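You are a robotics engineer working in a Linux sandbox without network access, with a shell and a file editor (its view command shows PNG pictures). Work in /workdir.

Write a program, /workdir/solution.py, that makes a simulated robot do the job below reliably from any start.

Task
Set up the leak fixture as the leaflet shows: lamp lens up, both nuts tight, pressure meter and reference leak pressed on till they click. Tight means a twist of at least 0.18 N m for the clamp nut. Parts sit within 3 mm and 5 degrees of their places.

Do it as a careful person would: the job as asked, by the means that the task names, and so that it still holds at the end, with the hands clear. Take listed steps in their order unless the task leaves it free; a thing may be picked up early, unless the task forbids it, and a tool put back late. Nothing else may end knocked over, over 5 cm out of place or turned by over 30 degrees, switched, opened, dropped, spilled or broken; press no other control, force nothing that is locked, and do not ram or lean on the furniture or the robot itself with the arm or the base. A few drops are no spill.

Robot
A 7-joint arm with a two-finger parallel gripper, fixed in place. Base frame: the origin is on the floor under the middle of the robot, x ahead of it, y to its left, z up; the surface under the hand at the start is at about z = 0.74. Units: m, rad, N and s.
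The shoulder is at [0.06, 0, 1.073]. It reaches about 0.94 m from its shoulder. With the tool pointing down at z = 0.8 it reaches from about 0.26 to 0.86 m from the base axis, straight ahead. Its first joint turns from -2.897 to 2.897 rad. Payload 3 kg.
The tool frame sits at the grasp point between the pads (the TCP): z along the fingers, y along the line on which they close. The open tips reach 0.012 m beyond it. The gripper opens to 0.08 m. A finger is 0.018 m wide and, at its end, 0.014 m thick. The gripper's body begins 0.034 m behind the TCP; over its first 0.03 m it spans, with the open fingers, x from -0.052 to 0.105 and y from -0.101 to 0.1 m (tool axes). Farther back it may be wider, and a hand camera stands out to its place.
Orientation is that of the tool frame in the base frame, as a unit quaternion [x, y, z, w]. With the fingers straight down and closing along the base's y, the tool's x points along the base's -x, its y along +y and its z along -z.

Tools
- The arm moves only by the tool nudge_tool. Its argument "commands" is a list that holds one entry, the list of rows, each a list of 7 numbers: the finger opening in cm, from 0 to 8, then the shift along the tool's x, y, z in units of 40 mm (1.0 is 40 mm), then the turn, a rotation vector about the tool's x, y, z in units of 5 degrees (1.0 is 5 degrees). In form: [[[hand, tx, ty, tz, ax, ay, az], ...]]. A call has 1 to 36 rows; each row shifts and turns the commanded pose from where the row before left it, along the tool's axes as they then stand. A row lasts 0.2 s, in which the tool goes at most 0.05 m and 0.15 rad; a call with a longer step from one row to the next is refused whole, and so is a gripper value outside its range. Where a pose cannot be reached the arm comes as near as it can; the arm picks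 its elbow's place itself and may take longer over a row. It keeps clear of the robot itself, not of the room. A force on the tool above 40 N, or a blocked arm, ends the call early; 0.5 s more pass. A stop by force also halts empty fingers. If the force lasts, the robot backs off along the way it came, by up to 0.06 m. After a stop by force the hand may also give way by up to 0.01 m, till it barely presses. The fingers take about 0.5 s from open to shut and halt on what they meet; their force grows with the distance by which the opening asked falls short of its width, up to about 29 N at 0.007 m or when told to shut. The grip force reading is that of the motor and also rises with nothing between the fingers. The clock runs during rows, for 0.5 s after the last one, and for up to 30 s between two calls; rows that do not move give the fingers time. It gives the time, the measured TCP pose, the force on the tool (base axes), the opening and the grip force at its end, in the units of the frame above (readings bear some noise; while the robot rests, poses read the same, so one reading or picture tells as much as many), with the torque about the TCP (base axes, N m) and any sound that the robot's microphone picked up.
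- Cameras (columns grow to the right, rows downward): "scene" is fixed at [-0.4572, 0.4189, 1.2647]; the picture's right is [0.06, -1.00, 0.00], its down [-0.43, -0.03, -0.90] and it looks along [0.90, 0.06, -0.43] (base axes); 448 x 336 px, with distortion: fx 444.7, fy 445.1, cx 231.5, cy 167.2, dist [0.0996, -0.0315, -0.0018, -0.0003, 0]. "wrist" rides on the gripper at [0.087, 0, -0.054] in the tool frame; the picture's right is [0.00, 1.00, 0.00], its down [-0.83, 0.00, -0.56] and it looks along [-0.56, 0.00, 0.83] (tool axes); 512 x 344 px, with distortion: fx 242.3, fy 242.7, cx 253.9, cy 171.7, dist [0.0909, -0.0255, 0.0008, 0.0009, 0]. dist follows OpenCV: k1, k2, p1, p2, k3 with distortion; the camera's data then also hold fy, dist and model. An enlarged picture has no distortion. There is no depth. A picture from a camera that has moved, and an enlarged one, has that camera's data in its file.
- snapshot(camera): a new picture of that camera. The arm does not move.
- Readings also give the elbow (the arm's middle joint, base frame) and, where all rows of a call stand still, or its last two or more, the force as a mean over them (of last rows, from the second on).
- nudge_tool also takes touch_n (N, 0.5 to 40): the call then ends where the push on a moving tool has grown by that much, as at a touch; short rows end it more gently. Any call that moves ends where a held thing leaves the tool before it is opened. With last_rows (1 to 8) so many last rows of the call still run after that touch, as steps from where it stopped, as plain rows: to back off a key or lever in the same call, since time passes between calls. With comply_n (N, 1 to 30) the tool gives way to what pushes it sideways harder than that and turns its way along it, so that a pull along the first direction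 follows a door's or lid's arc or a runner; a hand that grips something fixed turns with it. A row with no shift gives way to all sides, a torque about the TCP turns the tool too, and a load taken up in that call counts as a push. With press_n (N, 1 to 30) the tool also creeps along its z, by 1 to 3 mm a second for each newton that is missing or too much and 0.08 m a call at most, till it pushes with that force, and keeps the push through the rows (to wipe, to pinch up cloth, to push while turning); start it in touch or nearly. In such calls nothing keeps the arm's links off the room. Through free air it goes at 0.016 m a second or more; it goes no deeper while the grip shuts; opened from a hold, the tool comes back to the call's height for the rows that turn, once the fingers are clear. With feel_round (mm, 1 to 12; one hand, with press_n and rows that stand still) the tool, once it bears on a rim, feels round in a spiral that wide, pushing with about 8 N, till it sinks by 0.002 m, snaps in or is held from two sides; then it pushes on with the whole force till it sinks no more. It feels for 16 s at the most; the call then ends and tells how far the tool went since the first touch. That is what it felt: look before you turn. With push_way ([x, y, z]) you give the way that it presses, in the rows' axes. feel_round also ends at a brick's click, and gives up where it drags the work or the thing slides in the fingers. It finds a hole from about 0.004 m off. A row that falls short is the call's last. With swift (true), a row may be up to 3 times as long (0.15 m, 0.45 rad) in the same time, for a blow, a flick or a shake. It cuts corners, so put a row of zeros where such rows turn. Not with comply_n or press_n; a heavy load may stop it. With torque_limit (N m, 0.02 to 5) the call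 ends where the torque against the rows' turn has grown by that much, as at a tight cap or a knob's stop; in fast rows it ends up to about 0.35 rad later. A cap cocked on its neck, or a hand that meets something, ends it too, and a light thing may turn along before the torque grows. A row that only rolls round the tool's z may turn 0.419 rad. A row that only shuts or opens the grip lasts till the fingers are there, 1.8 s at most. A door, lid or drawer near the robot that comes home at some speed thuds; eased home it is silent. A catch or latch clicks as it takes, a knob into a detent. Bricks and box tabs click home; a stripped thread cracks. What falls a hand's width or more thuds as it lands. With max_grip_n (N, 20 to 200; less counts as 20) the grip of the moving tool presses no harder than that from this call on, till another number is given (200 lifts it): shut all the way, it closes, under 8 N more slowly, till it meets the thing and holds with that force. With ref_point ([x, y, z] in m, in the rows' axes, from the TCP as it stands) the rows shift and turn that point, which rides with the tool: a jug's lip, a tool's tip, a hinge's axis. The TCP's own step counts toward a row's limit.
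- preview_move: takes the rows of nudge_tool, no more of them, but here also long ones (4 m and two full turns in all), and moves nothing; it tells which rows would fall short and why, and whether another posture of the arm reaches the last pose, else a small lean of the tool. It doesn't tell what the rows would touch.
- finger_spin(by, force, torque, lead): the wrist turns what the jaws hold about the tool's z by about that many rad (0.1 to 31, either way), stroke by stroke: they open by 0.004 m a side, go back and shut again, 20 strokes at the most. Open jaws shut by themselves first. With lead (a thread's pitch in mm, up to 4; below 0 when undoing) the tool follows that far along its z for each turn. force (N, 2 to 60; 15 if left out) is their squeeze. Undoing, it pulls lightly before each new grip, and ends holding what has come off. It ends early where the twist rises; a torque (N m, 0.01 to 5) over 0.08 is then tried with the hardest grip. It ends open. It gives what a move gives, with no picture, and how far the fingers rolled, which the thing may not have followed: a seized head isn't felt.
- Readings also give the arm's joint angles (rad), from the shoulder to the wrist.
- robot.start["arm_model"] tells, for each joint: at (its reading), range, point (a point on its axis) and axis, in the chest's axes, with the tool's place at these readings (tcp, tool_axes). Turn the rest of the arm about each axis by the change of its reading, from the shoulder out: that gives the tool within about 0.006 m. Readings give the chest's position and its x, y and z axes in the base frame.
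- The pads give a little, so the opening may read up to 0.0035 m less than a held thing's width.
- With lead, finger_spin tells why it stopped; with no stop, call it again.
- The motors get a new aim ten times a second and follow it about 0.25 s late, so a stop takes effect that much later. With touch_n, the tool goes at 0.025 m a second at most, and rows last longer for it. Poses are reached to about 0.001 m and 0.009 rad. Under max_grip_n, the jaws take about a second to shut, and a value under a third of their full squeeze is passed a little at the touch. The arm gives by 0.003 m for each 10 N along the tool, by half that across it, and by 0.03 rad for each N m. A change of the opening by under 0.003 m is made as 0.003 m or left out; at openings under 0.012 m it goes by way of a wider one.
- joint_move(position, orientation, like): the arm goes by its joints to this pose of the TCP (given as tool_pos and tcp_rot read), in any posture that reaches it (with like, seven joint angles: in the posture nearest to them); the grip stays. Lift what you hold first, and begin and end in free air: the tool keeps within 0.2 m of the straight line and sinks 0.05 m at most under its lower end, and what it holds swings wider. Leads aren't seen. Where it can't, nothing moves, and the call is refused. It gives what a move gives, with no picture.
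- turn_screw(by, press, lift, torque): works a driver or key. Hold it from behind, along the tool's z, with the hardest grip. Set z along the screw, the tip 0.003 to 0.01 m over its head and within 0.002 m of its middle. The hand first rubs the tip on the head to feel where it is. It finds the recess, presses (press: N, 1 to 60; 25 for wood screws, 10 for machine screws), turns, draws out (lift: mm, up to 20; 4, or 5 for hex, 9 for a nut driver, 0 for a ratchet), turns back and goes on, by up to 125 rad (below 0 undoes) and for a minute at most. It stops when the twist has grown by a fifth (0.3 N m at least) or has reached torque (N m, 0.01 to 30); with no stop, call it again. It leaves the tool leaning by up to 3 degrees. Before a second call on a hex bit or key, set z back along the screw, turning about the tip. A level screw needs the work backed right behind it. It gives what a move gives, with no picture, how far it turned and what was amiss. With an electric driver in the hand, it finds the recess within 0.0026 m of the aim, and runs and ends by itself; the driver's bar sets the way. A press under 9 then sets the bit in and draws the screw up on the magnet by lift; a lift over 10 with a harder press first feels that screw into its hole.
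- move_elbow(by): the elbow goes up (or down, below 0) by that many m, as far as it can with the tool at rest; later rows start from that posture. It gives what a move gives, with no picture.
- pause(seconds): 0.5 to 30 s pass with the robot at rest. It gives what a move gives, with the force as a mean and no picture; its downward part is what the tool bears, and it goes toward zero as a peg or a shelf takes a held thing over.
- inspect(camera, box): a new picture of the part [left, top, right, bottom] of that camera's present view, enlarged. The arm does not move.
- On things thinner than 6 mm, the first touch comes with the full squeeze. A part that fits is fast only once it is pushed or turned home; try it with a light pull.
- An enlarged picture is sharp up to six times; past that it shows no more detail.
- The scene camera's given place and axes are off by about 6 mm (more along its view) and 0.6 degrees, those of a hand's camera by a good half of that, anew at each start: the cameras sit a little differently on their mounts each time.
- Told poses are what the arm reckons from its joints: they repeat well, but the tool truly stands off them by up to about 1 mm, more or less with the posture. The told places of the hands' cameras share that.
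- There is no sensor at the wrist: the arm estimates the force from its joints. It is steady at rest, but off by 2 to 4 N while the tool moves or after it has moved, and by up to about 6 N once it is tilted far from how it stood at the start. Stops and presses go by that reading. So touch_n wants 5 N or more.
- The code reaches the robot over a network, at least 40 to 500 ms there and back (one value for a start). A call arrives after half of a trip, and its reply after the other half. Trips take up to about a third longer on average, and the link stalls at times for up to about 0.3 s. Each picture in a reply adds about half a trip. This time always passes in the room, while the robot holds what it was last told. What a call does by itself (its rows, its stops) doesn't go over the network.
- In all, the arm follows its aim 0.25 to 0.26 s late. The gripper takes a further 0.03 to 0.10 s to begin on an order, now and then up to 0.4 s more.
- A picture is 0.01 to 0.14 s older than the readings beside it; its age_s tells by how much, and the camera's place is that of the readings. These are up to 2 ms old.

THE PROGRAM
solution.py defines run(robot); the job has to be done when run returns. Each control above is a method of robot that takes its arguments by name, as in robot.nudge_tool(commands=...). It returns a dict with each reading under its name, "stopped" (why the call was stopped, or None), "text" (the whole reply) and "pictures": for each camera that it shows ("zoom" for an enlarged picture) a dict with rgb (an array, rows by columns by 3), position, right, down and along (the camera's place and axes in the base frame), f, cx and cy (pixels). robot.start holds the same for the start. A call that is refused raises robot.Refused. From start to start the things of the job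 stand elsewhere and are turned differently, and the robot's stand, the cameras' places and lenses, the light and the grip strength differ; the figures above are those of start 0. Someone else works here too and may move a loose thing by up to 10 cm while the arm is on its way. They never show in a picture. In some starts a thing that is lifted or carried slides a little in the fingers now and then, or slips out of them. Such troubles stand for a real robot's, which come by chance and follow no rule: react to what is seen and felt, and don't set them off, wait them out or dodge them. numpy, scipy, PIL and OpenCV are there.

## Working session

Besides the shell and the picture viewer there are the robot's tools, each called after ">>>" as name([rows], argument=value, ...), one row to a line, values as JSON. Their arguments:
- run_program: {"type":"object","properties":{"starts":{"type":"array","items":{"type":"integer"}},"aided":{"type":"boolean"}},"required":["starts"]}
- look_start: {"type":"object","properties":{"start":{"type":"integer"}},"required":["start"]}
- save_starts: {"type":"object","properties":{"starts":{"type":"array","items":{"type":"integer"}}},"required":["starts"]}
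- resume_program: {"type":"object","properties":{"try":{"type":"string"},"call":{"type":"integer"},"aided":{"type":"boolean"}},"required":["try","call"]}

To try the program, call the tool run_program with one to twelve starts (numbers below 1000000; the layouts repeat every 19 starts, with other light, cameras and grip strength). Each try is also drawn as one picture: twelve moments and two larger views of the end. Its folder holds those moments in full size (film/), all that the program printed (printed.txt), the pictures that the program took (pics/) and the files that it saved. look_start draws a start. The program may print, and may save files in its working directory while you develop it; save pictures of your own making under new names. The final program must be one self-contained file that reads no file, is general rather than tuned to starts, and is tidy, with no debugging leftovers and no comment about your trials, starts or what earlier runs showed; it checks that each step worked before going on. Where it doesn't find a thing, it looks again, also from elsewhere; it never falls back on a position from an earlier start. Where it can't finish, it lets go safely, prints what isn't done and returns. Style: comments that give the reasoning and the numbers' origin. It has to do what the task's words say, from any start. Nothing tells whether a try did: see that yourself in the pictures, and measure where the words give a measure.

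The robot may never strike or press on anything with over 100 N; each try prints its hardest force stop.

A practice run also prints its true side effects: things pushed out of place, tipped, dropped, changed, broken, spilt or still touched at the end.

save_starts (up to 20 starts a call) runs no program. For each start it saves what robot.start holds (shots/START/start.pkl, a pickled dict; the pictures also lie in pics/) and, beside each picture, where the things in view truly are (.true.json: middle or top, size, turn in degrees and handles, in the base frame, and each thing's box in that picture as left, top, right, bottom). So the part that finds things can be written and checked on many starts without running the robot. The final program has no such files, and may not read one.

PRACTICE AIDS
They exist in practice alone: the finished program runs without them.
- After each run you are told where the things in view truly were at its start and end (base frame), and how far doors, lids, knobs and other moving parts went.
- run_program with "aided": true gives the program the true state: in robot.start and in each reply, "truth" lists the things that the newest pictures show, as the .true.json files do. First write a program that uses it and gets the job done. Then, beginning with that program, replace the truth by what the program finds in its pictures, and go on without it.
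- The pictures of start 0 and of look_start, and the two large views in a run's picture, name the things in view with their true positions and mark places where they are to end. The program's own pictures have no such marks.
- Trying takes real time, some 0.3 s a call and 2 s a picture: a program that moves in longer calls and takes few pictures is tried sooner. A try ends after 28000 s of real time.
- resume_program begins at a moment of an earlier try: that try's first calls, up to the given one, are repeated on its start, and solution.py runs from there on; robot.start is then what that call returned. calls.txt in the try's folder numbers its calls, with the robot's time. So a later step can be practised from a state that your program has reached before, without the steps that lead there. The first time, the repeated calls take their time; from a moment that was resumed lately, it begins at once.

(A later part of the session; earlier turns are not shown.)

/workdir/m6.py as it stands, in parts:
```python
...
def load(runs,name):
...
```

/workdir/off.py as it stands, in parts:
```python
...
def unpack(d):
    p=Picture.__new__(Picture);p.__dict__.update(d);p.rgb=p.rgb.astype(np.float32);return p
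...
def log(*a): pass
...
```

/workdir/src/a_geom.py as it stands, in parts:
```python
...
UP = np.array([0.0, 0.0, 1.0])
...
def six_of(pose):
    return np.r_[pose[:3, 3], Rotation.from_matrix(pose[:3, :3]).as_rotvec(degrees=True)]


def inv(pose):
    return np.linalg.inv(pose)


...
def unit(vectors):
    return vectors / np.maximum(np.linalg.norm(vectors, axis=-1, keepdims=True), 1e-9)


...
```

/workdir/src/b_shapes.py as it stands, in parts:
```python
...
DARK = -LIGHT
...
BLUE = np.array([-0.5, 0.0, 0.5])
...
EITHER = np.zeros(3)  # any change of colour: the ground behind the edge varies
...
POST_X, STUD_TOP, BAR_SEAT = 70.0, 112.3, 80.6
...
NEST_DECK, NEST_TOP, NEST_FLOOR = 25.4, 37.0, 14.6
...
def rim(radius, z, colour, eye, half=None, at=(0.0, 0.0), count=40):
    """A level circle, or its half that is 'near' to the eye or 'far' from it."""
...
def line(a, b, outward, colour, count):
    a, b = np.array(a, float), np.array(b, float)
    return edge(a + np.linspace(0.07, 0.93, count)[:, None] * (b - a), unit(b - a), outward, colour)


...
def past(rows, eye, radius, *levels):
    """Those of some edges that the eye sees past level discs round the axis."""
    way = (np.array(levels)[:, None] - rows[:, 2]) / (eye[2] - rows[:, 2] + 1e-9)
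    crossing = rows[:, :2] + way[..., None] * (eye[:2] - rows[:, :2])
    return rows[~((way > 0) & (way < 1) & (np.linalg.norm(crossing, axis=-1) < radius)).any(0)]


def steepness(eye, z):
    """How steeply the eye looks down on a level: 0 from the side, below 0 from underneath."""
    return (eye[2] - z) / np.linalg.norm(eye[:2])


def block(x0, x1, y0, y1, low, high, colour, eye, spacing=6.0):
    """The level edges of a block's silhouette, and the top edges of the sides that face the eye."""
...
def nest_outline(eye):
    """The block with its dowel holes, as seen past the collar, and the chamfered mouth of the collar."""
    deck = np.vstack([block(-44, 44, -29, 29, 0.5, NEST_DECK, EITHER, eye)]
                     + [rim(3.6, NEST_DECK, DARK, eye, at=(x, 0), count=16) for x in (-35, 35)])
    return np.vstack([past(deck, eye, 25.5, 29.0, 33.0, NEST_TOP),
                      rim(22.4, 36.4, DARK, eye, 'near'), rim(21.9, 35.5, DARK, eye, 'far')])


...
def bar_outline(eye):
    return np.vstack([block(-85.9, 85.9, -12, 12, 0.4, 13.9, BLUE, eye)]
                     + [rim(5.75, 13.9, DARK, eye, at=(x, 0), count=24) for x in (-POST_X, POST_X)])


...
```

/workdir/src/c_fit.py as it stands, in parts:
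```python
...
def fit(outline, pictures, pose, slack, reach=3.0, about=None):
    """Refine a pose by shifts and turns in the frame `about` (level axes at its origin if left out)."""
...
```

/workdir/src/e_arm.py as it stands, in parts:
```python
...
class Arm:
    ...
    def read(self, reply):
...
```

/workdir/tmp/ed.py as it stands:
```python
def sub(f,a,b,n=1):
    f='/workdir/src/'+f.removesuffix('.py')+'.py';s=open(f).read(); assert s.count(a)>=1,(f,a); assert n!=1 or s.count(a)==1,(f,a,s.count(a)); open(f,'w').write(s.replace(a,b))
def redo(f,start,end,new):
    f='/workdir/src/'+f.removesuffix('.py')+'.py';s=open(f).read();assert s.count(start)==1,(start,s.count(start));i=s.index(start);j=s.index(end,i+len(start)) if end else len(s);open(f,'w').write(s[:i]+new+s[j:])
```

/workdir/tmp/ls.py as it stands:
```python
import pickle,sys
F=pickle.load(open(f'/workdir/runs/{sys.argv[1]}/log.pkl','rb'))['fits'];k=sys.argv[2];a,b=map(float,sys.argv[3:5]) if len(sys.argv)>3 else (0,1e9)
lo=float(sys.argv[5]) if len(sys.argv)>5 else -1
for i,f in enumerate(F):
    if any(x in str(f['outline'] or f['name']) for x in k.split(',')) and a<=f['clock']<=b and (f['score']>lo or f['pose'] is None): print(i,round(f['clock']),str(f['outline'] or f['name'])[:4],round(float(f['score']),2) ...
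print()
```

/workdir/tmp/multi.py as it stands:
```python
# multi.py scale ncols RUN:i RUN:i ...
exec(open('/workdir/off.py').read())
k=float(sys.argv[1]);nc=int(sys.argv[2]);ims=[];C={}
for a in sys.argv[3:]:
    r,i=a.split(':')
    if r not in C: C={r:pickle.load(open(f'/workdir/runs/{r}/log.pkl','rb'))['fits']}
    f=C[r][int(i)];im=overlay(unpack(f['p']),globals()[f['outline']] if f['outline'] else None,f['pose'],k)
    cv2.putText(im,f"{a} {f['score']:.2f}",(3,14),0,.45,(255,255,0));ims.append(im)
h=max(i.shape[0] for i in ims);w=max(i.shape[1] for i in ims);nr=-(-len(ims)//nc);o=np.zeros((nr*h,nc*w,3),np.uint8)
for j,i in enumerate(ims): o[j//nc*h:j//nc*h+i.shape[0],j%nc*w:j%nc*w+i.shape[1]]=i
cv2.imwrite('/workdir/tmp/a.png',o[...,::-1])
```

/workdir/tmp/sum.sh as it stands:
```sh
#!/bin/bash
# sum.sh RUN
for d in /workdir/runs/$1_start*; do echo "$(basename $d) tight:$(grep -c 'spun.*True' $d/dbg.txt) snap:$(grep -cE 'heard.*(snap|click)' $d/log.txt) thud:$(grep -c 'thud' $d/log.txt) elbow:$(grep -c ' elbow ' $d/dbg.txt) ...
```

>>> run_program(starts=[81,82,83,84,85,86,87,88,89,90,91,92])

```text
start 81: the program ran to its end; ended at 884 s after 383 calls; force stops 0; side effects: none; picture: runs/061_start81/film.png
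truly, at the start (base frame, m): nylon nest middle [0.477, 0.686, 0.758], turned -26.0 degrees; seal ring middle [0.273, 0.516, 0.755], turned 108.0 degrees; deck lamp middle [0.422, 0.542, 0.757], turned 156.0 degrees; test bell middle [0.61, 0.566, 0.755], turned -77.0 degrees; clamp bar middle [0.804, 0.37, 0.747], turned -65.0 degrees; pressure meter middle [0.631, 0.207, 0.759], turned 153.0 degrees; reference leak middle [0.793, 0.055, 0.751], turned 177.0 degrees; clamp nut middle [0.715, 0.231, 0.75], turned 0.0 degrees; clamp nut middle [0.698, 0.485, 0.75], turned -120.0 degrees
truly, at the end (base frame, m): nylon nest middle [0.577, 0.435, 0.778], turned -45.0 degrees; seal ring middle [0.577, 0.434, 0.788], turned 91.0 degrees; deck lamp middle [0.577, 0.435, 0.792], turned 127.0 degrees; test bell middle [0.577, 0.435, 0.806], turned -90.0 degrees; clamp bar middle [0.577, 0.435, 0.829], turned -45.0 degrees; pressure meter middle [0.483, 0.455, 0.788], turned 51.0 degrees; reference leak middle [0.596, 0.342, 0.79], turned -42.0 degrees; clamp nut middle [0.527, 0.484, 0.846], turned 5.0 degrees; clamp nut middle [0.626, 0.385, 0.846], turned 16.0 degrees
fit the bar: it slipped out of the fingers
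fit the pressure meter: it slipped out of the fingers
fit the pressure meter: it slipped out of the fingers
The fixture is set up.

start 82: the program ran to its end; ended at 678 s after 278 calls; force stops 0; side effects: none; picture: runs/061_start82/film.png
truly, at the start (base frame, m): nylon nest middle [0.303, 0.601, 0.758], turned -30.0 degrees; seal ring middle [0.228, 0.778, 0.755], turned 128.0 degrees; deck lamp middle [0.447, 0.702, 0.757], turned 107.0 degrees; test bell middle [0.571, 0.652, 0.755], turned -127.0 degrees; clamp bar middle [0.745, 0.277, 0.747], turned -71.0 degrees; pressure meter middle [0.436, 0.342, 0.759], turned 19.0 degrees; reference leak middle [0.644, 0.497, 0.751], turned -43.0 degrees; clamp nut middle [0.697, 0.517, 0.75], turned 170.0 degrees; clamp nut middle [0.606, 0.319, 0.75], turned 100.0 degrees
truly, at the end (base frame, m): nylon nest middle [0.506, 0.505, 0.778], turned -45.0 degrees; seal ring middle [0.507, 0.505, 0.788], turned -167.0 degrees; deck lamp middle [0.506, 0.504, 0.792], turned 166.0 degrees; test bell middle [0.506, 0.504, 0.806], turned -51.0 degrees; clamp bar middle [0.507, 0.506, 0.829], turned -45.0 degrees; pressure meter middle [0.412, 0.525, 0.788], turned 158.0 degrees; reference leak middle [0.525, 0.412, 0.79], turned -42.0 degrees; clamp nut middle [0.555, 0.456, 0.846], turned 147.0 degrees; clamp nut middle [0.456, 0.555, 0.846], turned 102.0 degrees
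The fixture is set up.

start 83: the program ran to its end; ended at 944 s after 372 calls; force stops 0; side effects: none; picture: runs/061_start83/film.png
truly, at the start (base frame, m): nylon nest middle [0.598, 0.676, 0.758], turned -37.0 degrees; seal ring middle [0.339, 0.506, 0.755], turned 125.0 degrees; deck lamp middle [0.411, 0.395, 0.757], turned 3.0 degrees; test bell middle [0.471, 0.495, 0.755], turned 176.0 degrees; clamp bar middle [0.822, 0.123, 0.747], turned -108.0 degrees; pressure meter middle [0.669, 0.43, 0.759], turned -41.0 degrees; reference leak middle [0.551, 0.164, 0.751], turned -172.0 degrees; clamp nut middle [0.573, 0.514, 0.75], turned 106.0 degrees; clamp nut middle [0.719, 0.171, 0.75], turned -2.0 degrees
truly, at the end (base frame, m): nylon nest middle [0.646, 0.364, 0.778], turned -45.0 degrees; seal ring middle [0.647, 0.364, 0.788], turned 86.0 degrees; deck lamp middle [0.646, 0.363, 0.792], turned -40.0 degrees; test bell middle [0.646, 0.363, 0.806], turned 132.0 degrees; clamp bar middle [0.646, 0.364, 0.829], turned 135.0 degrees; pressure meter middle [0.554, 0.384, 0.788], turned 79.0 degrees; reference leak middle [0.667, 0.271, 0.79], turned -54.0 degrees; clamp nut middle [0.697, 0.315, 0.846], turned -81.0 degrees; clamp nut middle [0.598, 0.414, 0.846], turned 12.0 degrees
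fit the nut on the red side: it slipped out of the fingers
fit the nut on the red side: it slipped out of the fingers
The fixture is set up.

start 84: the program ran to its end; ended at 753 s after 318 calls; force stops 0; side effects: none; picture: runs/061_start84/film.png
truly, at the start (base frame, m): nylon nest middle [0.282, 0.563, 0.758], turned 15.0 degrees; seal ring middle [0.344, 0.679, 0.755], turned 113.0 degrees; deck lamp middle [0.475, 0.64, 0.757], turned -58.0 degrees; test bell middle [0.617, 0.535, 0.755], turned 78.0 degrees; clamp bar middle [0.763, 0.35, 0.747], turned 94.0 degrees; pressure meter middle [0.553, 0.248, 0.759], turned 168.0 degrees; reference leak middle [0.829, 0.13, 0.751], turned 34.0 degrees; clamp nut middle [0.496, 0.343, 0.75], turned -162.0 degrees; clamp nut middle [0.683, 0.453, 0.75], turned -174.0 degrees; seal rest middle [0.344, 0.679, 0.746], turned 23.0 degrees
truly, at the end (base frame, m): nylon nest middle [0.541, 0.47, 0.778], turned -45.0 degrees; seal ring middle [0.542, 0.47, 0.788], turned -177.0 degrees; deck lamp middle [0.54, 0.47, 0.792], turned -111.0 degrees; test bell middle [0.541, 0.471, 0.806], turned -110.0 degrees; clamp bar middle [0.541, 0.471, 0.829], turned -45.0 degrees; pressure meter middle [0.448, 0.49, 0.788], turned -36.0 degrees; reference leak middle [0.561, 0.377, 0.79], turned -18.0 degrees; clamp nut middle [0.491, 0.52, 0.846], turned 180.0 degrees; clamp nut middle [0.59, 0.421, 0.846], turned 150.0 degrees
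The fixture is set up.

start 85: the program ran to its end; ended at 731 s after 291 calls; force stops 0; side effects: none; picture: runs/061_start85/film.png
truly, at the start (base frame, m): nylon nest middle [0.2, 0.648, 0.758], turned -83.0 degrees; seal ring middle [0.18, 0.784, 0.755], turned 167.0 degrees; deck lamp middle [0.321, 0.746, 0.757], turned 149.0 degrees; test bell middle [0.533, 0.671, 0.755], turned -103.0 degrees; clamp bar middle [0.679, 0.237, 0.747], turned -116.0 degrees; pressure meter middle [0.518, 0.33, 0.759], turned 40.0 degrees; reference leak middle [0.618, 0.383, 0.751], turned 59.0 degrees; clamp nut middle [0.457, 0.299, 0.75], turned 175.0 degrees; clamp nut middle [0.36, 0.398, 0.75], turned -97.0 degrees
truly, at the end (base frame, m): nylon nest middle [0.435, 0.576, 0.778], turned -45.0 degrees; seal ring middle [0.435, 0.576, 0.788], turned -141.0 degrees; deck lamp middle [0.436, 0.576, 0.792], turned 160.0 degrees; test bell middle [0.436, 0.577, 0.806], turned 132.0 degrees; clamp bar middle [0.436, 0.576, 0.829], turned -45.0 degrees; pressure meter middle [0.342, 0.596, 0.788], turned 180.0 degrees; reference leak middle [0.455, 0.483, 0.79], turned -39.0 degrees; clamp nut middle [0.385, 0.626, 0.846], turned 164.0 degrees; clamp nut middle [0.484, 0.527, 0.846], turned -120.0 degrees
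The fixture is set up.

start 86: the program ran to its end; ended at 1026 s after 417 calls; force stops 0; side effects: none; picture: runs/061_start86/film.png
truly, at the start (base frame, m): nylon nest middle [0.62, 0.551, 0.758], turned -22.0 degrees; seal ring middle [0.421, 0.666, 0.755], turned 101.0 degrees; deck lamp middle [0.249, 0.578, 0.757], turned -25.0 degrees; test bell middle [0.391, 0.446, 0.755], turned 143.0 degrees; clamp bar middle [0.873, 0.092, 0.747], turned 11.0 degrees; pressure meter middle [0.552, 0.163, 0.759], turned 22.0 degrees; reference leak middle [0.727, 0.19, 0.751], turned 142.0 degrees; clamp nut middle [0.777, 0.363, 0.75], turned -99.0 degrees; clamp nut middle [0.705, 0.125, 0.75], turned -139.0 degrees
truly, at the end (base frame, m): nylon nest middle [0.612, 0.399, 0.778], turned -45.0 degrees; seal ring middle [0.612, 0.399, 0.788], turned -179.0 degrees; deck lamp middle [0.612, 0.399, 0.792], turned -90.0 degrees; test bell middle [0.612, 0.399, 0.806], turned 115.0 degrees; clamp bar middle [0.611, 0.4, 0.829], turned -45.0 degrees; pressure meter middle [0.518, 0.419, 0.788], turned -174.0 degrees; reference leak middle [0.631, 0.306, 0.79], turned -26.0 degrees; clamp nut middle [0.661, 0.35, 0.846], turned -162.0 degrees; clamp nut middle [0.562, 0.449, 0.846], turned -128.0 degrees
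fit the nest: it slipped out of the fingers
fit the bell: it slipped out of the fingers
fit the nut on the red side: it slipped out of the fingers
fit the reference leak: it is not where it was
The fixture is set up.

start 87: the program ran to its end; ended at 788 s after 290 calls; force stops 0; side effects: none; picture: runs/061_start87/film.png
truly, at the start (base frame, m): nylon nest middle [0.225, 0.494, 0.758], turned 98.0 degrees; seal ring middle [0.09, 0.712, 0.755], turned 146.0 degrees; deck lamp middle [-0.002, 0.774, 0.757], turned 79.0 degrees; test bell middle [0.077, 0.841, 0.755], turned 133.0 degrees; clamp bar middle [0.666, 0.467, 0.747], turned -140.0 degrees; pressure meter middle [0.455, 0.379, 0.759], turned -48.0 degrees; reference leak middle [0.542, 0.543, 0.751], turned 142.0 degrees; clamp nut middle [0.741, 0.441, 0.75], turned -24.0 degrees; clamp nut middle [0.416, 0.453, 0.75], turned 91.0 degrees
truly, at the end (base frame, m): nylon nest middle [0.365, 0.647, 0.778], turned 135.0 degrees; seal ring middle [0.365, 0.648, 0.788], turned -178.0 degrees; deck lamp middle [0.364, 0.647, 0.792], turned 74.0 degrees; test bell middle [0.365, 0.646, 0.806], turned 136.0 degrees; clamp bar middle [0.364, 0.646, 0.829], turned -45.0 degrees; pressure meter middle [0.271, 0.667, 0.788], turned 95.0 degrees; reference leak middle [0.384, 0.554, 0.79], turned -63.0 degrees; clamp nut middle [0.414, 0.598, 0.846], turned -23.0 degrees; clamp nut middle [0.315, 0.696, 0.846], turned 63.0 degrees
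The fixture is set up.

start 88: the program ran to its end; ended at 822 s after 344 calls; force stops 0; side effects: none; picture: runs/061_start88/film.png
truly, at the start (base frame, m): nylon nest middle [0.237, 0.509, 0.758], turned -103.0 degrees; seal ring middle [0.303, 0.826, 0.755], turned 138.0 degrees; deck lamp middle [0.416, 0.324, 0.757], turned 111.0 degrees; test bell middle [0.332, 0.619, 0.755], turned 64.0 degrees; clamp bar middle [0.672, 0.335, 0.747], turned 130.0 degrees; pressure meter middle [0.754, 0.398, 0.759], turned 131.0 degrees; reference leak middle [0.699, 0.512, 0.751], turned -12.0 degrees; clamp nut middle [0.627, 0.282, 0.75], turned 141.0 degrees; clamp nut middle [0.688, 0.436, 0.75], turned 68.0 degrees
truly, at the end (base frame, m): nylon nest middle [0.506, 0.505, 0.778], turned -45.0 degrees; seal ring middle [0.505, 0.506, 0.788], turned 52.0 degrees; deck lamp middle [0.507, 0.506, 0.792], turned 154.0 degrees; test bell middle [0.506, 0.505, 0.806], turned 75.0 degrees; clamp bar middle [0.505, 0.506, 0.829], turned -45.0 degrees; pressure meter middle [0.412, 0.525, 0.788], turned -9.0 degrees; reference leak middle [0.525, 0.412, 0.79], turned -18.0 degrees; clamp nut middle [0.456, 0.555, 0.846], turned 146.0 degrees; clamp nut middle [0.555, 0.456, 0.846], turned 63.0 degrees
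fit the pressure meter: it slipped out of the fingers
The fixture is set up.

start 89: the program ran to its end; ended at 846 s after 326 calls; force stops 0; side effects: none; picture: runs/061_start89/film.png
truly, at the start (base frame, m): nylon nest middle [0.385, 0.378, 0.758], turned -163.0 degrees; seal ring middle [0.183, 0.633, 0.755], turned 170.0 degrees; deck lamp middle [0.402, 0.602, 0.757], turned -60.0 degrees; test bell middle [0.34, 0.773, 0.755], turned 47.0 degrees; clamp bar middle [0.848, 0.348, 0.747], turned -24.0 degrees; pressure meter middle [0.762, 0.151, 0.759], turned -147.0 degrees; reference leak middle [0.555, 0.137, 0.751], turned 177.0 degrees; clamp nut middle [0.428, 0.249, 0.75], turned -179.0 degrees; clamp nut middle [0.679, 0.195, 0.75], turned -75.0 degrees
truly, at the end (base frame, m): nylon nest middle [0.542, 0.47, 0.778], turned 135.0 degrees; seal ring middle [0.542, 0.471, 0.788], turned -175.0 degrees; deck lamp middle [0.541, 0.47, 0.792], turned -55.0 degrees; test bell middle [0.541, 0.471, 0.806], turned -37.0 degrees; clamp bar middle [0.541, 0.471, 0.829], turned -45.0 degrees; pressure meter middle [0.448, 0.49, 0.788], turned 24.0 degrees; reference leak middle [0.561, 0.377, 0.79], turned -42.0 degrees; clamp nut middle [0.59, 0.421, 0.846], turned 168.0 degrees; clamp nut middle [0.491, 0.52, 0.846], turned -73.0 degrees
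The fixture is set up.

start 90: the program ran to its end; ended at 879 s after 327 calls; force stops 0; side effects: none; picture: runs/061_start90/film.png
truly, at the start (base frame, m): nylon nest middle [0.406, 0.564, 0.758], turned 24.0 degrees; seal ring middle [0.304, 0.676, 0.755], turned 131.0 degrees; deck lamp middle [0.639, 0.516, 0.757], turned -40.0 degrees; test bell middle [0.49, 0.655, 0.755], turned 75.0 degrees; clamp bar middle [0.517, 0.267, 0.747], turned 124.0 degrees; pressure meter middle [0.416, 0.374, 0.759], turned -22.0 degrees; reference leak middle [0.734, 0.467, 0.751], turned -125.0 degrees; clamp nut middle [0.781, 0.421, 0.75], turned 122.0 degrees; clamp nut middle [0.643, 0.278, 0.75], turned -139.0 degrees
truly, at the end (base frame, m): nylon nest middle [0.576, 0.436, 0.778], turned -45.0 degrees; seal ring middle [0.576, 0.436, 0.788], turned 85.0 degrees; deck lamp middle [0.576, 0.435, 0.792], turned -77.0 degrees; test bell middle [0.577, 0.435, 0.806], turned 23.0 degrees; clamp bar middle [0.576, 0.436, 0.829], turned -45.0 degrees; pressure meter middle [0.483, 0.455, 0.788], turned 105.0 degrees; reference leak middle [0.596, 0.342, 0.79], turned -63.0 degrees; clamp nut middle [0.626, 0.385, 0.846], turned 67.0 degrees; clamp nut middle [0.527, 0.484, 0.846], turned -94.0 degrees
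fit the reference leak: it slipped out of the fingers
The fixture is set up.

start 91: the program ran to its end; ended at 141 s after 79 calls; force stops 0; side effects: none; picture: runs/061_start91/film.png
truly, at the start (base frame, m): nylon nest middle [0.53, 0.605, 0.758], turned 0.0 degrees; seal ring middle [0.362, 0.757, 0.755], turned 98.0 degrees; deck lamp middle [0.759, 0.364, 0.757], turned -156.0 degrees; test bell middle [0.424, 0.669, 0.755], turned 158.0 degrees; clamp bar middle [0.753, 0.143, 0.747], turned 60.0 degrees; pressure meter middle [0.736, 0.272, 0.759], turned 158.0 degrees; reference leak middle [0.855, 0.256, 0.751], turned 72.0 degrees; clamp nut middle [0.718, 0.454, 0.75], turned -169.0 degrees; clamp nut middle [0.481, 0.347, 0.75], turned -3.0 degrees
truly, at the end (base frame, m): nylon nest middle [0.593, 0.627, 0.758], turned -47.0 degrees; seal ring middle [0.362, 0.757, 0.755], turned 98.0 degrees; deck lamp middle [0.759, 0.364, 0.757], turned -156.0 degrees; test bell middle [0.424, 0.669, 0.755], turned 158.0 degrees; clamp bar middle [0.753, 0.143, 0.747], turned 60.0 degrees; pressure meter middle [0.736, 0.272, 0.759], turned 158.0 degrees; reference leak middle [0.855, 0.256, 0.751], turned 72.0 degrees; clamp nut middle [0.718, 0.454, 0.75], turned -169.0 degrees; clamp nut middle [0.481, 0.347, 0.75], turned -3.0 degrees
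fit the nest: it slipped out of the fingers
Stopped: the nest was not found. Not done: fit the nest; fit the seal ring; fit the lamp; fit the bell; fit the bar; fit the nut on the blue side; fit the nut on the red side; tighten the nut on the blue side; tighten the nut on the red side; retighten the nut on the blue side; fit the pressure meter; fit the reference leak.

start 92: the program ran to its end; ended at 791 s after 315 calls; force stops 0; side effects: none; picture: runs/061_start92/film.png
truly, at the start (base frame, m): nylon nest middle [0.455, 0.556, 0.758], turned -160.0 degrees; seal ring middle [0.367, 0.665, 0.755], turned 136.0 degrees; deck lamp middle [0.434, 0.35, 0.757], turned -44.0 degrees; test bell middle [0.726, 0.484, 0.755], turned 148.0 degrees; clamp bar middle [0.826, 0.362, 0.747], turned -33.0 degrees; pressure meter middle [0.849, 0.165, 0.759], turned 169.0 degrees; reference leak middle [0.744, 0.238, 0.751], turned 56.0 degrees; clamp nut middle [0.658, 0.221, 0.75], turned 128.0 degrees; clamp nut middle [0.683, 0.049, 0.75], turned 120.0 degrees
truly, at the end (base frame, m): nylon nest middle [0.612, 0.4, 0.778], turned 135.0 degrees; seal ring middle [0.611, 0.401, 0.788], turned 87.0 degrees; deck lamp middle [0.611, 0.4, 0.792], turned -80.0 degrees; test bell middle [0.611, 0.4, 0.806], turned 143.0 degrees; clamp bar middle [0.611, 0.4, 0.829], turned -45.0 degrees; pressure meter middle [0.518, 0.419, 0.788], turned -164.0 degrees; reference leak middle [0.631, 0.306, 0.79], turned -26.0 degrees; clamp nut middle [0.661, 0.35, 0.846], turned 78.0 degrees; clamp nut middle [0.562, 0.449, 0.846], turned 134.0 degrees
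The fixture is set up.
```

```bash
cd /workdir; tmp/sum.sh 061; cat runs/061_start91/dbg.txt; awk '$1>38' runs/061_start91/log.txt | grep -v nudge_tool | cut -c1-170 | head -40; python3 tmp/ls.py 061_start91 nest 30 200
```

```text
061_start81 tight:3 snap:2 thud:0 elbow:1/0 aside:0,0,101,0, drawn:0 ins:9 minfix:0.47 0.7 minplaced:0.85 0.86 mingauge:0.72 0.79 
061_start82 tight:3 snap:2 thud:0 elbow:2/0 aside: drawn:0 ins:9 minfix:0.7 0.71 minplaced:0.83 0.89 mingauge:0.84 0.95 
061_start83 tight:3 snap:2 thud:0 elbow:2/0 aside:0,107,14, drawn:0 ins:9 minfix:0.7 0.82 minplaced:0.0 0.0 mingauge:0.77 0.92 
061_start84 tight:3 snap:2 thud:0 elbow:2/0 aside:91, drawn:0 ins:9 minfix:0.72 0.77 minplaced:0.83 0.91 mingauge:0.79 0.92 
061_start85 tight:3 snap:2 thud:0 elbow:4/0 aside: drawn:0 ins:9 minfix:0.69 0.8 minplaced:0.79 0.9 mingauge:0.89 0.9 
061_start86 tight:3 snap:2 thud:0 elbow:2/0 aside:113,15, drawn:0 ins:9 minfix:0.77 0.79 minplaced:0.0 0.0 mingauge:0.0 0.81 
061_start87 tight:3 snap:2 thud:0 elbow:3/0 aside:91, drawn:0 ins:9 minfix:0.69 0.74 minplaced:0.8 0.92 mingauge:0.89 0.94 
061_start88 tight:3 snap:2 thud:0 elbow:4/0 aside:24,1,91, drawn:0 ins:9 minfix:0.69 0.78 minplaced:0.89 0.89 mingauge:0.79 0.81 
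061_start89 tight:3 snap:2 thud:0 elbow:5/0 aside:0, drawn:0 ins:9 minfix:0.72 0.77 minplaced:0.9 0.91 mingauge:0.89 0.95 
061_start90 tight:3 snap:2 thud:0 elbow:2/0 aside:91,91, drawn:0 ins:9 minfix:0.37 0.72 minplaced:0.88 0.91 mingauge:0.86 0.88 
061_start91 tight:0 snap:0 thud:0 elbow:3/0 aside: drawn:0 ins:0 minfix:0.84 minplaced:0.0 mingauge:0.98 
061_start92 tight:3 snap:2 thud:0 elbow:2/0 aside:91, drawn:1 ins:9 minfix:0.83 0.9 minplaced:0.87 0.89 mingauge:0.87 0.89 
   3.5 fixture [-0.3   0.68 -1.31  0.    0.    0.02] 0.84
  20.1 elbow [ 0.749  0.326  0.52   1.573 -0.147  1.499  0.105]
  25.6 plan nest True (0, 40) 0 1 r 764
  32.3 gauge nest [ 1.5  0.2 -0.1  0.   0.   0. ] 0.98
  37.9 closed 49.4 26.9 [0.1 1.3 1.6]
  41.9 TROUBLE it slipped out of the fingers
  45.5 PLACED nest [-0.8 -0.5 -2.   0.1 -0.  -0.6] 0.0
  59.6 elbow [ 0.761  0.319  0.503  1.578 -0.14   1.494  0.096]
  91.8 elbow [ 0.888  0.072  0.616  1.883 -0.042  1.407  0.028]
  39.1 hold [-0.8   0.17 41.28] [ 0.14 -1.03 -0.18 -0.08 -0.02 -0.05] 0.99 49.4
  39.1 travel [ 92 141 171 171]
  41.9 stop [ 32.4  91.2 -71.1  -0.2   0.1 -25.5] [0.1 1.4 0.4]
  41.9 TROUBLE it slipped out of the fingers
  43.7 travel [213 185 146]
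  45.5 PLACED nest [-0.8 -0.5 -2.   0.1 -0.  -0.6] 0.0
  45.5 travel [138 187 243]
  47.8 recognise [] [587. 611. 739.]
  47.8 recognise [('lamp', 90, 0.38), ('bell', 90, 0.33)] [586. 606. 739.]
  51.0 recognise [] [580. 621. 739.]
  51.0 recognise [] [579. 622. 739.]
  55.9 recognise [] [584. 614. 739.]
  55.9 recognise [] [-86. 550. 739.]
  55.9 recognise [] [581. 613. 739.]
  55.9 #50 move_elbow {'by': 0.3}  -> 59.6 0.08 0.0 [1.1, 2.0, 0.3] [-0.18, 0.25, 0.04] Q 0.76 0.32 0.5 1.58 -0.14 1.49 0.1 EQ 
  59.6 elbow [ 0.761  0.319  0.503  1.578 -0.14   1.494  0.096]
  68.3 recognise [] [577. 619. 739.]
  68.3 recognise [] [574. 622. 739.]
  68.3 recognise [] [778. 409. 739.]
  79.1 recognise [('nest', 0, 0.34)] [590. 609. 739.]
  79.1 recognise [('lamp', 90, 0.35), ('bell', 90, 0.31)] [592. 604. 739.]
  84.2 recognise [('nest', 0, 0.41)] [585. 617. 739.]
  84.2 recognise [] [583. 616. 739.]
  89.7 recognise [('lamp', 90, 0.47), ('bell', 90, 0.38)] [557. 629. 739.]
  89.7 #71 move_elbow {'by': 0.3}  -> 91.8 0.08 0.0 [2.3, 1.4, 1.2] [-0.07, 0.39, 0.08] Q 0.89 0.07 0.62 1.88 -0.04 1.41 0.03 EQ 
  91.8 elbow [ 0.888  0.072  0.616  1.883 -0.042  1.407  0.028]
  91.8 travel [360 348 332 316 299 283 267 251 234]
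  96.4 recognise [] [563. 423. 759.]
  96.4 travel [230 230 230]
 110.1 recognise [] [563. 423. 759.]
 110.1 travel [230 230 230 230]
 124.9 recognise [] [563. 423. 759.]
62 32 nest 0.98 529 604 740 1.0 | 63 36 nest 1.0 529 605 740 1.0 | 64 39 nest 0.99 530 604 752 1.0 | 65 46 nest 0.0 575 434 757 1.0 | 66 46 nest 0.0 575 434 757 1.0 | 67 48 nest 0.29 588 626 739 1.0 | 79 51 nest 0.29 593 633 739 1.0 | 91 56 nest 0.26 597 626 739 1.0 | 114 68 nest 0.27 588 623 739 1.0 | 130 79 nest 0.34 579 619 739 1.0 | 142 84 nest 0.41 598 630 740 1.0 | 165 96 nest 0.28 515 477 758 1.0 | 166 110 nest 0.23 495 470 759 1.0 | 167 125 nest 0.3 609 354 759 1.0 | 
```

View /workdir/runs/061_start91/film.png

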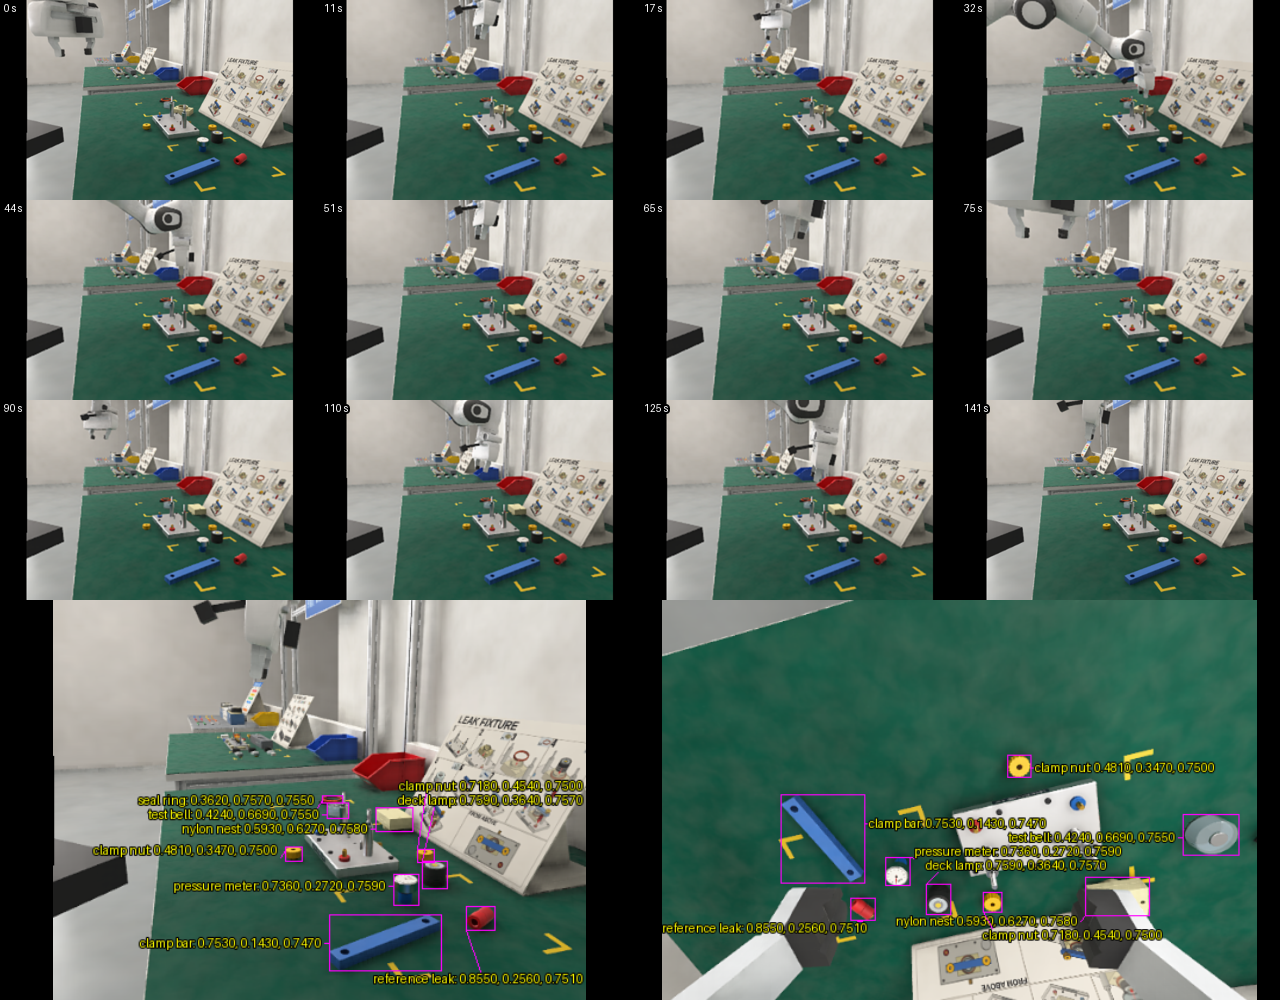

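```bash
cd /workdir; python3 tmp/multi.py 1 3 061_start91:67 061_start91:130 061_start91:142; sed -n 36,48p runs/061_start91/calls.txt; grep -n "^  4[0-5]" runs/061_start91/log.txt | cut -c1-250
```

```text
36 45.6 s inspect
37 47.8 s nudge_tool
38 47.9 s inspect
39 48.0 s inspect
40 48.5 s inspect
41 51.0 s nudge_tool
42 51.1 s inspect
43 51.2 s inspect
44 51.7 s inspect
45 55.9 s nudge_tool
46 56.0 s inspect
47 56.1 s inspect
48 56.6 s inspect
36:  41.9 stop [ 32.4  91.2 -71.1  -0.2   0.1 -25.5] [0.1 1.4 0.4]
37:  41.9 TROUBLE it slipped out of the fingers
38:  41.9 #34 nudge_tool {} 6 -> 43.7 0.0 19.4 [-0.4, 1.2, -0.1] [-0.12, 0.01, 0.0] Q 0.68 0.66 0.19 1.42 -0.14 1.07 0.53 EQ 
39:  43.7 travel [213 185 146]
40:  43.7 #35 nudge_tool {} 6 -> 45.5 0.06 0.0 [0.6, 1.8, -0.9] [-0.03, 0.07, 0.16] Q 0.5 0.66 0.23 1.7 -0.19 0.8 0.03 EQ 
41:  45.5 PLACED nest [-0.8 -0.5 -2.   0.1 -0.  -0.6] 0.0
42:  45.5 travel [138 187 243]
43:  45.5 #37 nudge_tool {} 7 -> 47.8 0.08 0.0 [0.3, 2.3, -0.2] [-0.14, 0.11, 0.14] Q 0.48 0.39 0.26 1.67 -0.1 1.3 0.06 EQ 
```

View /workdir/tmp/a.png

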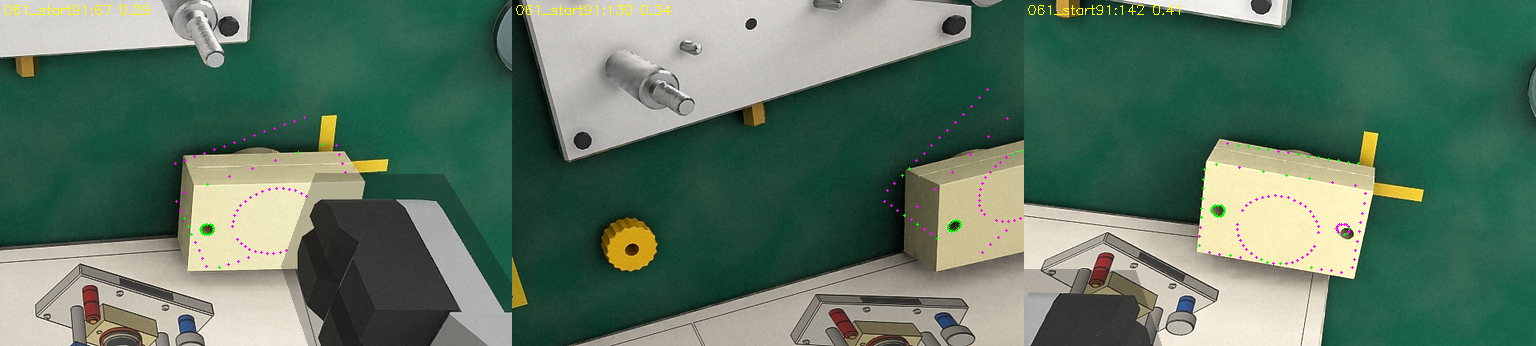

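```bash
cd /workdir; cp -r src src_old6; cat > tmp/e8.py <<'EOF'
exec(open('/workdir/tmp/ed.py').read())
redo('b_shapes','def block(','def finger_outline','''def block(corner, low, colour, eye):
    """The silhouette of a block round the z axis, and the edges between its faces that are in good view."""
    middle = UP * (corner[2] + low) / 2
    half, rows = corner - middle, []
    for first, second, along in (np.roll(np.eye(3), k, 0) for k in range(3)):
        for a, b in itertools.product((first, -first), (second, -second)):
            centre = middle + (a + b) * half
            less, more = np.sort(np.array([a, b]) @ unit(eye - centre))
            count = int(np.linalg.norm(np.cross(along * half, unit(eye - centre))) / (5.0 if less > 0 else 2.5))
            if count > 1 and (less < 0 < more or less > 0.25):
                rows.append(line(centre - along * half, centre + along * half, a + b, colour * (less < 0), count))
    return np.vstack(rows)


def bores(radius, x, low, high, eye, count):
    """The mouths of two holes through a block, on whichever of its faces is in view."""
    levels = [high] if steepness(eye, high) > 0.1 else [low] if steepness(eye, low) < -0.1 else []
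    return [rim(radius, z, DARK, eye, at=(side * x, 0), count=count) for z in levels for side in (1, -1)]


''')
redo('b_shapes','def nest_outline','def ring_outline','''def nest_outline(eye):
    """The block with its dowel holes, as seen past the collar; the collar's chamfered mouth, or its side."""
    rows = np.vstack([block((44, 29, NEST_DECK), 0.5, EITHER, eye), *bores(3.6, 35, 0.3, NEST_DECK, eye, 16)])
    rows, steep = [past(rows, eye, 25.5, 29.0, 33.0, NEST_TOP)], steepness(eye, NEST_TOP)
    if steep > 0.1:
        rows += [rim(22.4, 36.4, DARK, eye, 'near'), rim(21.9, 35.5, DARK, eye, 'far')]
    if -0.7 < steep < 0.2:
        rows.append(rim(24.7, 36.8, EITHER, eye, 'near' if steep < 0 else 'far'))
    return np.vstack(rows)


''')
redo('b_shapes','def bar_outline','def nut_outline','''def bar_outline(eye):
    return np.vstack([block((85.9, 12, 13.9), 0.4, BLUE, eye), *bores(5.75, POST_X, 0.1, 13.9, eye, 24)])


''')
EOF
python3 tmp/e8.py; cat > tmp/n4.py <<'EOF'
exec(open('/workdir/off.py').read())
import os
NEW={'nest_outline':nest_outline,'bar_outline':bar_outline}
G=dict(globals());exec(open('/workdir/src_old6/b_shapes.py').read(),G)
R={k:[] for k in NEW}
for d in sorted(glob.glob('runs/061_*')+glob.glob('runs/052_*')):
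    L=pickle.load(open(d+'/log.pkl','rb'))['fits']
    for i,f in enumerate(L):
        if f['outline'] in NEW and f['score']>.55:
            p=unpack(f['p'])
            a=fit(G[f['outline']],[p],f['start'],*f['args']);b=fit(NEW[f['outline']],[p],f['start'],*f['args'])
            e=six_of(inv(a[0])@b[0]);R[f['outline']].append((a[1],b[1],np.linalg.norm(e[:3]),np.linalg.norm(e[3:]),list(f['args'][0])==[2,2,2,2,3,2]))
            if b[1]<a[1]-.12 or np.linalg.norm(e[:3])>1.5: print(d[5:],i,f['outline'],round(a[1],2),round(b[1],2),e.round(1))
for k,v in R.items():
  for h in (0,1):
    w=np.array(v);w=w[w[:,4]==h];print(k,'hold' if h else 'other',len(w),np.percentile(w[:,:4],[2,10,50,90,98],axis=0).round(2).T.tolist())
EOF
python3 tmp/n4.py
```

```text
052_start75 86 bar_outline 0.67 0.73 [-1.8  0.3  0.3  0.   0.  -0. ]
061_start81 85 nest_outline 0.7 0.8 [ 1.5  1.4  0.6  0.6 -0.5 -0.9]
061_start83 56 nest_outline 0.91 0.76 [-0.1 -0.4 -0.2  0.   0.   0. ]
061_start83 59 nest_outline 0.68 0.68 [ 0.5  1.6  0.3  0.3  0.5 -2.2]
061_start83 60 nest_outline 0.57 0.53 [ 1.9 -0.3  0.1  0.   1.2 -0.7]
061_start85 109 bar_outline 0.74 0.56 [-0.2 -0.1 -0.1 -0.7  0.2 -0.1]
nest_outline other 129 [[0.88, 0.94, 0.98, 0.99, 1.0], [0.87, 0.92, 0.97, 0.99, 1.0], [0.0, 0.02, 0.04, 0.13, 0.38], [0.0, 0.01, 0.02, 0.07, 0.1]]
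nest_outline hold 88 [[0.68, 0.9, 0.99, 1.0, 1.0], [0.76, 0.9, 0.96, 0.99, 1.0], [0.02, 0.03, 0.07, 0.12, 1.78], [0.02, 0.03, 0.06, 0.14, 1.37]]
bar_outline other 141 [[0.63, 0.77, 0.97, 1.0, 1.0], [0.66, 0.76, 0.98, 1.0, 1.0], [0.0, 0.01, 0.03, 0.11, 0.28], [0.0, 0.0, 0.01, 0.09, 0.23]]
bar_outline hold 89 [[0.62, 0.73, 0.82, 1.0, 1.0], [0.58, 0.67, 0.83, 1.0, 1.0], [0.02, 0.02, 0.08, 0.33, 0.68], [0.02, 0.03, 0.08, 0.45, 0.71]]
```

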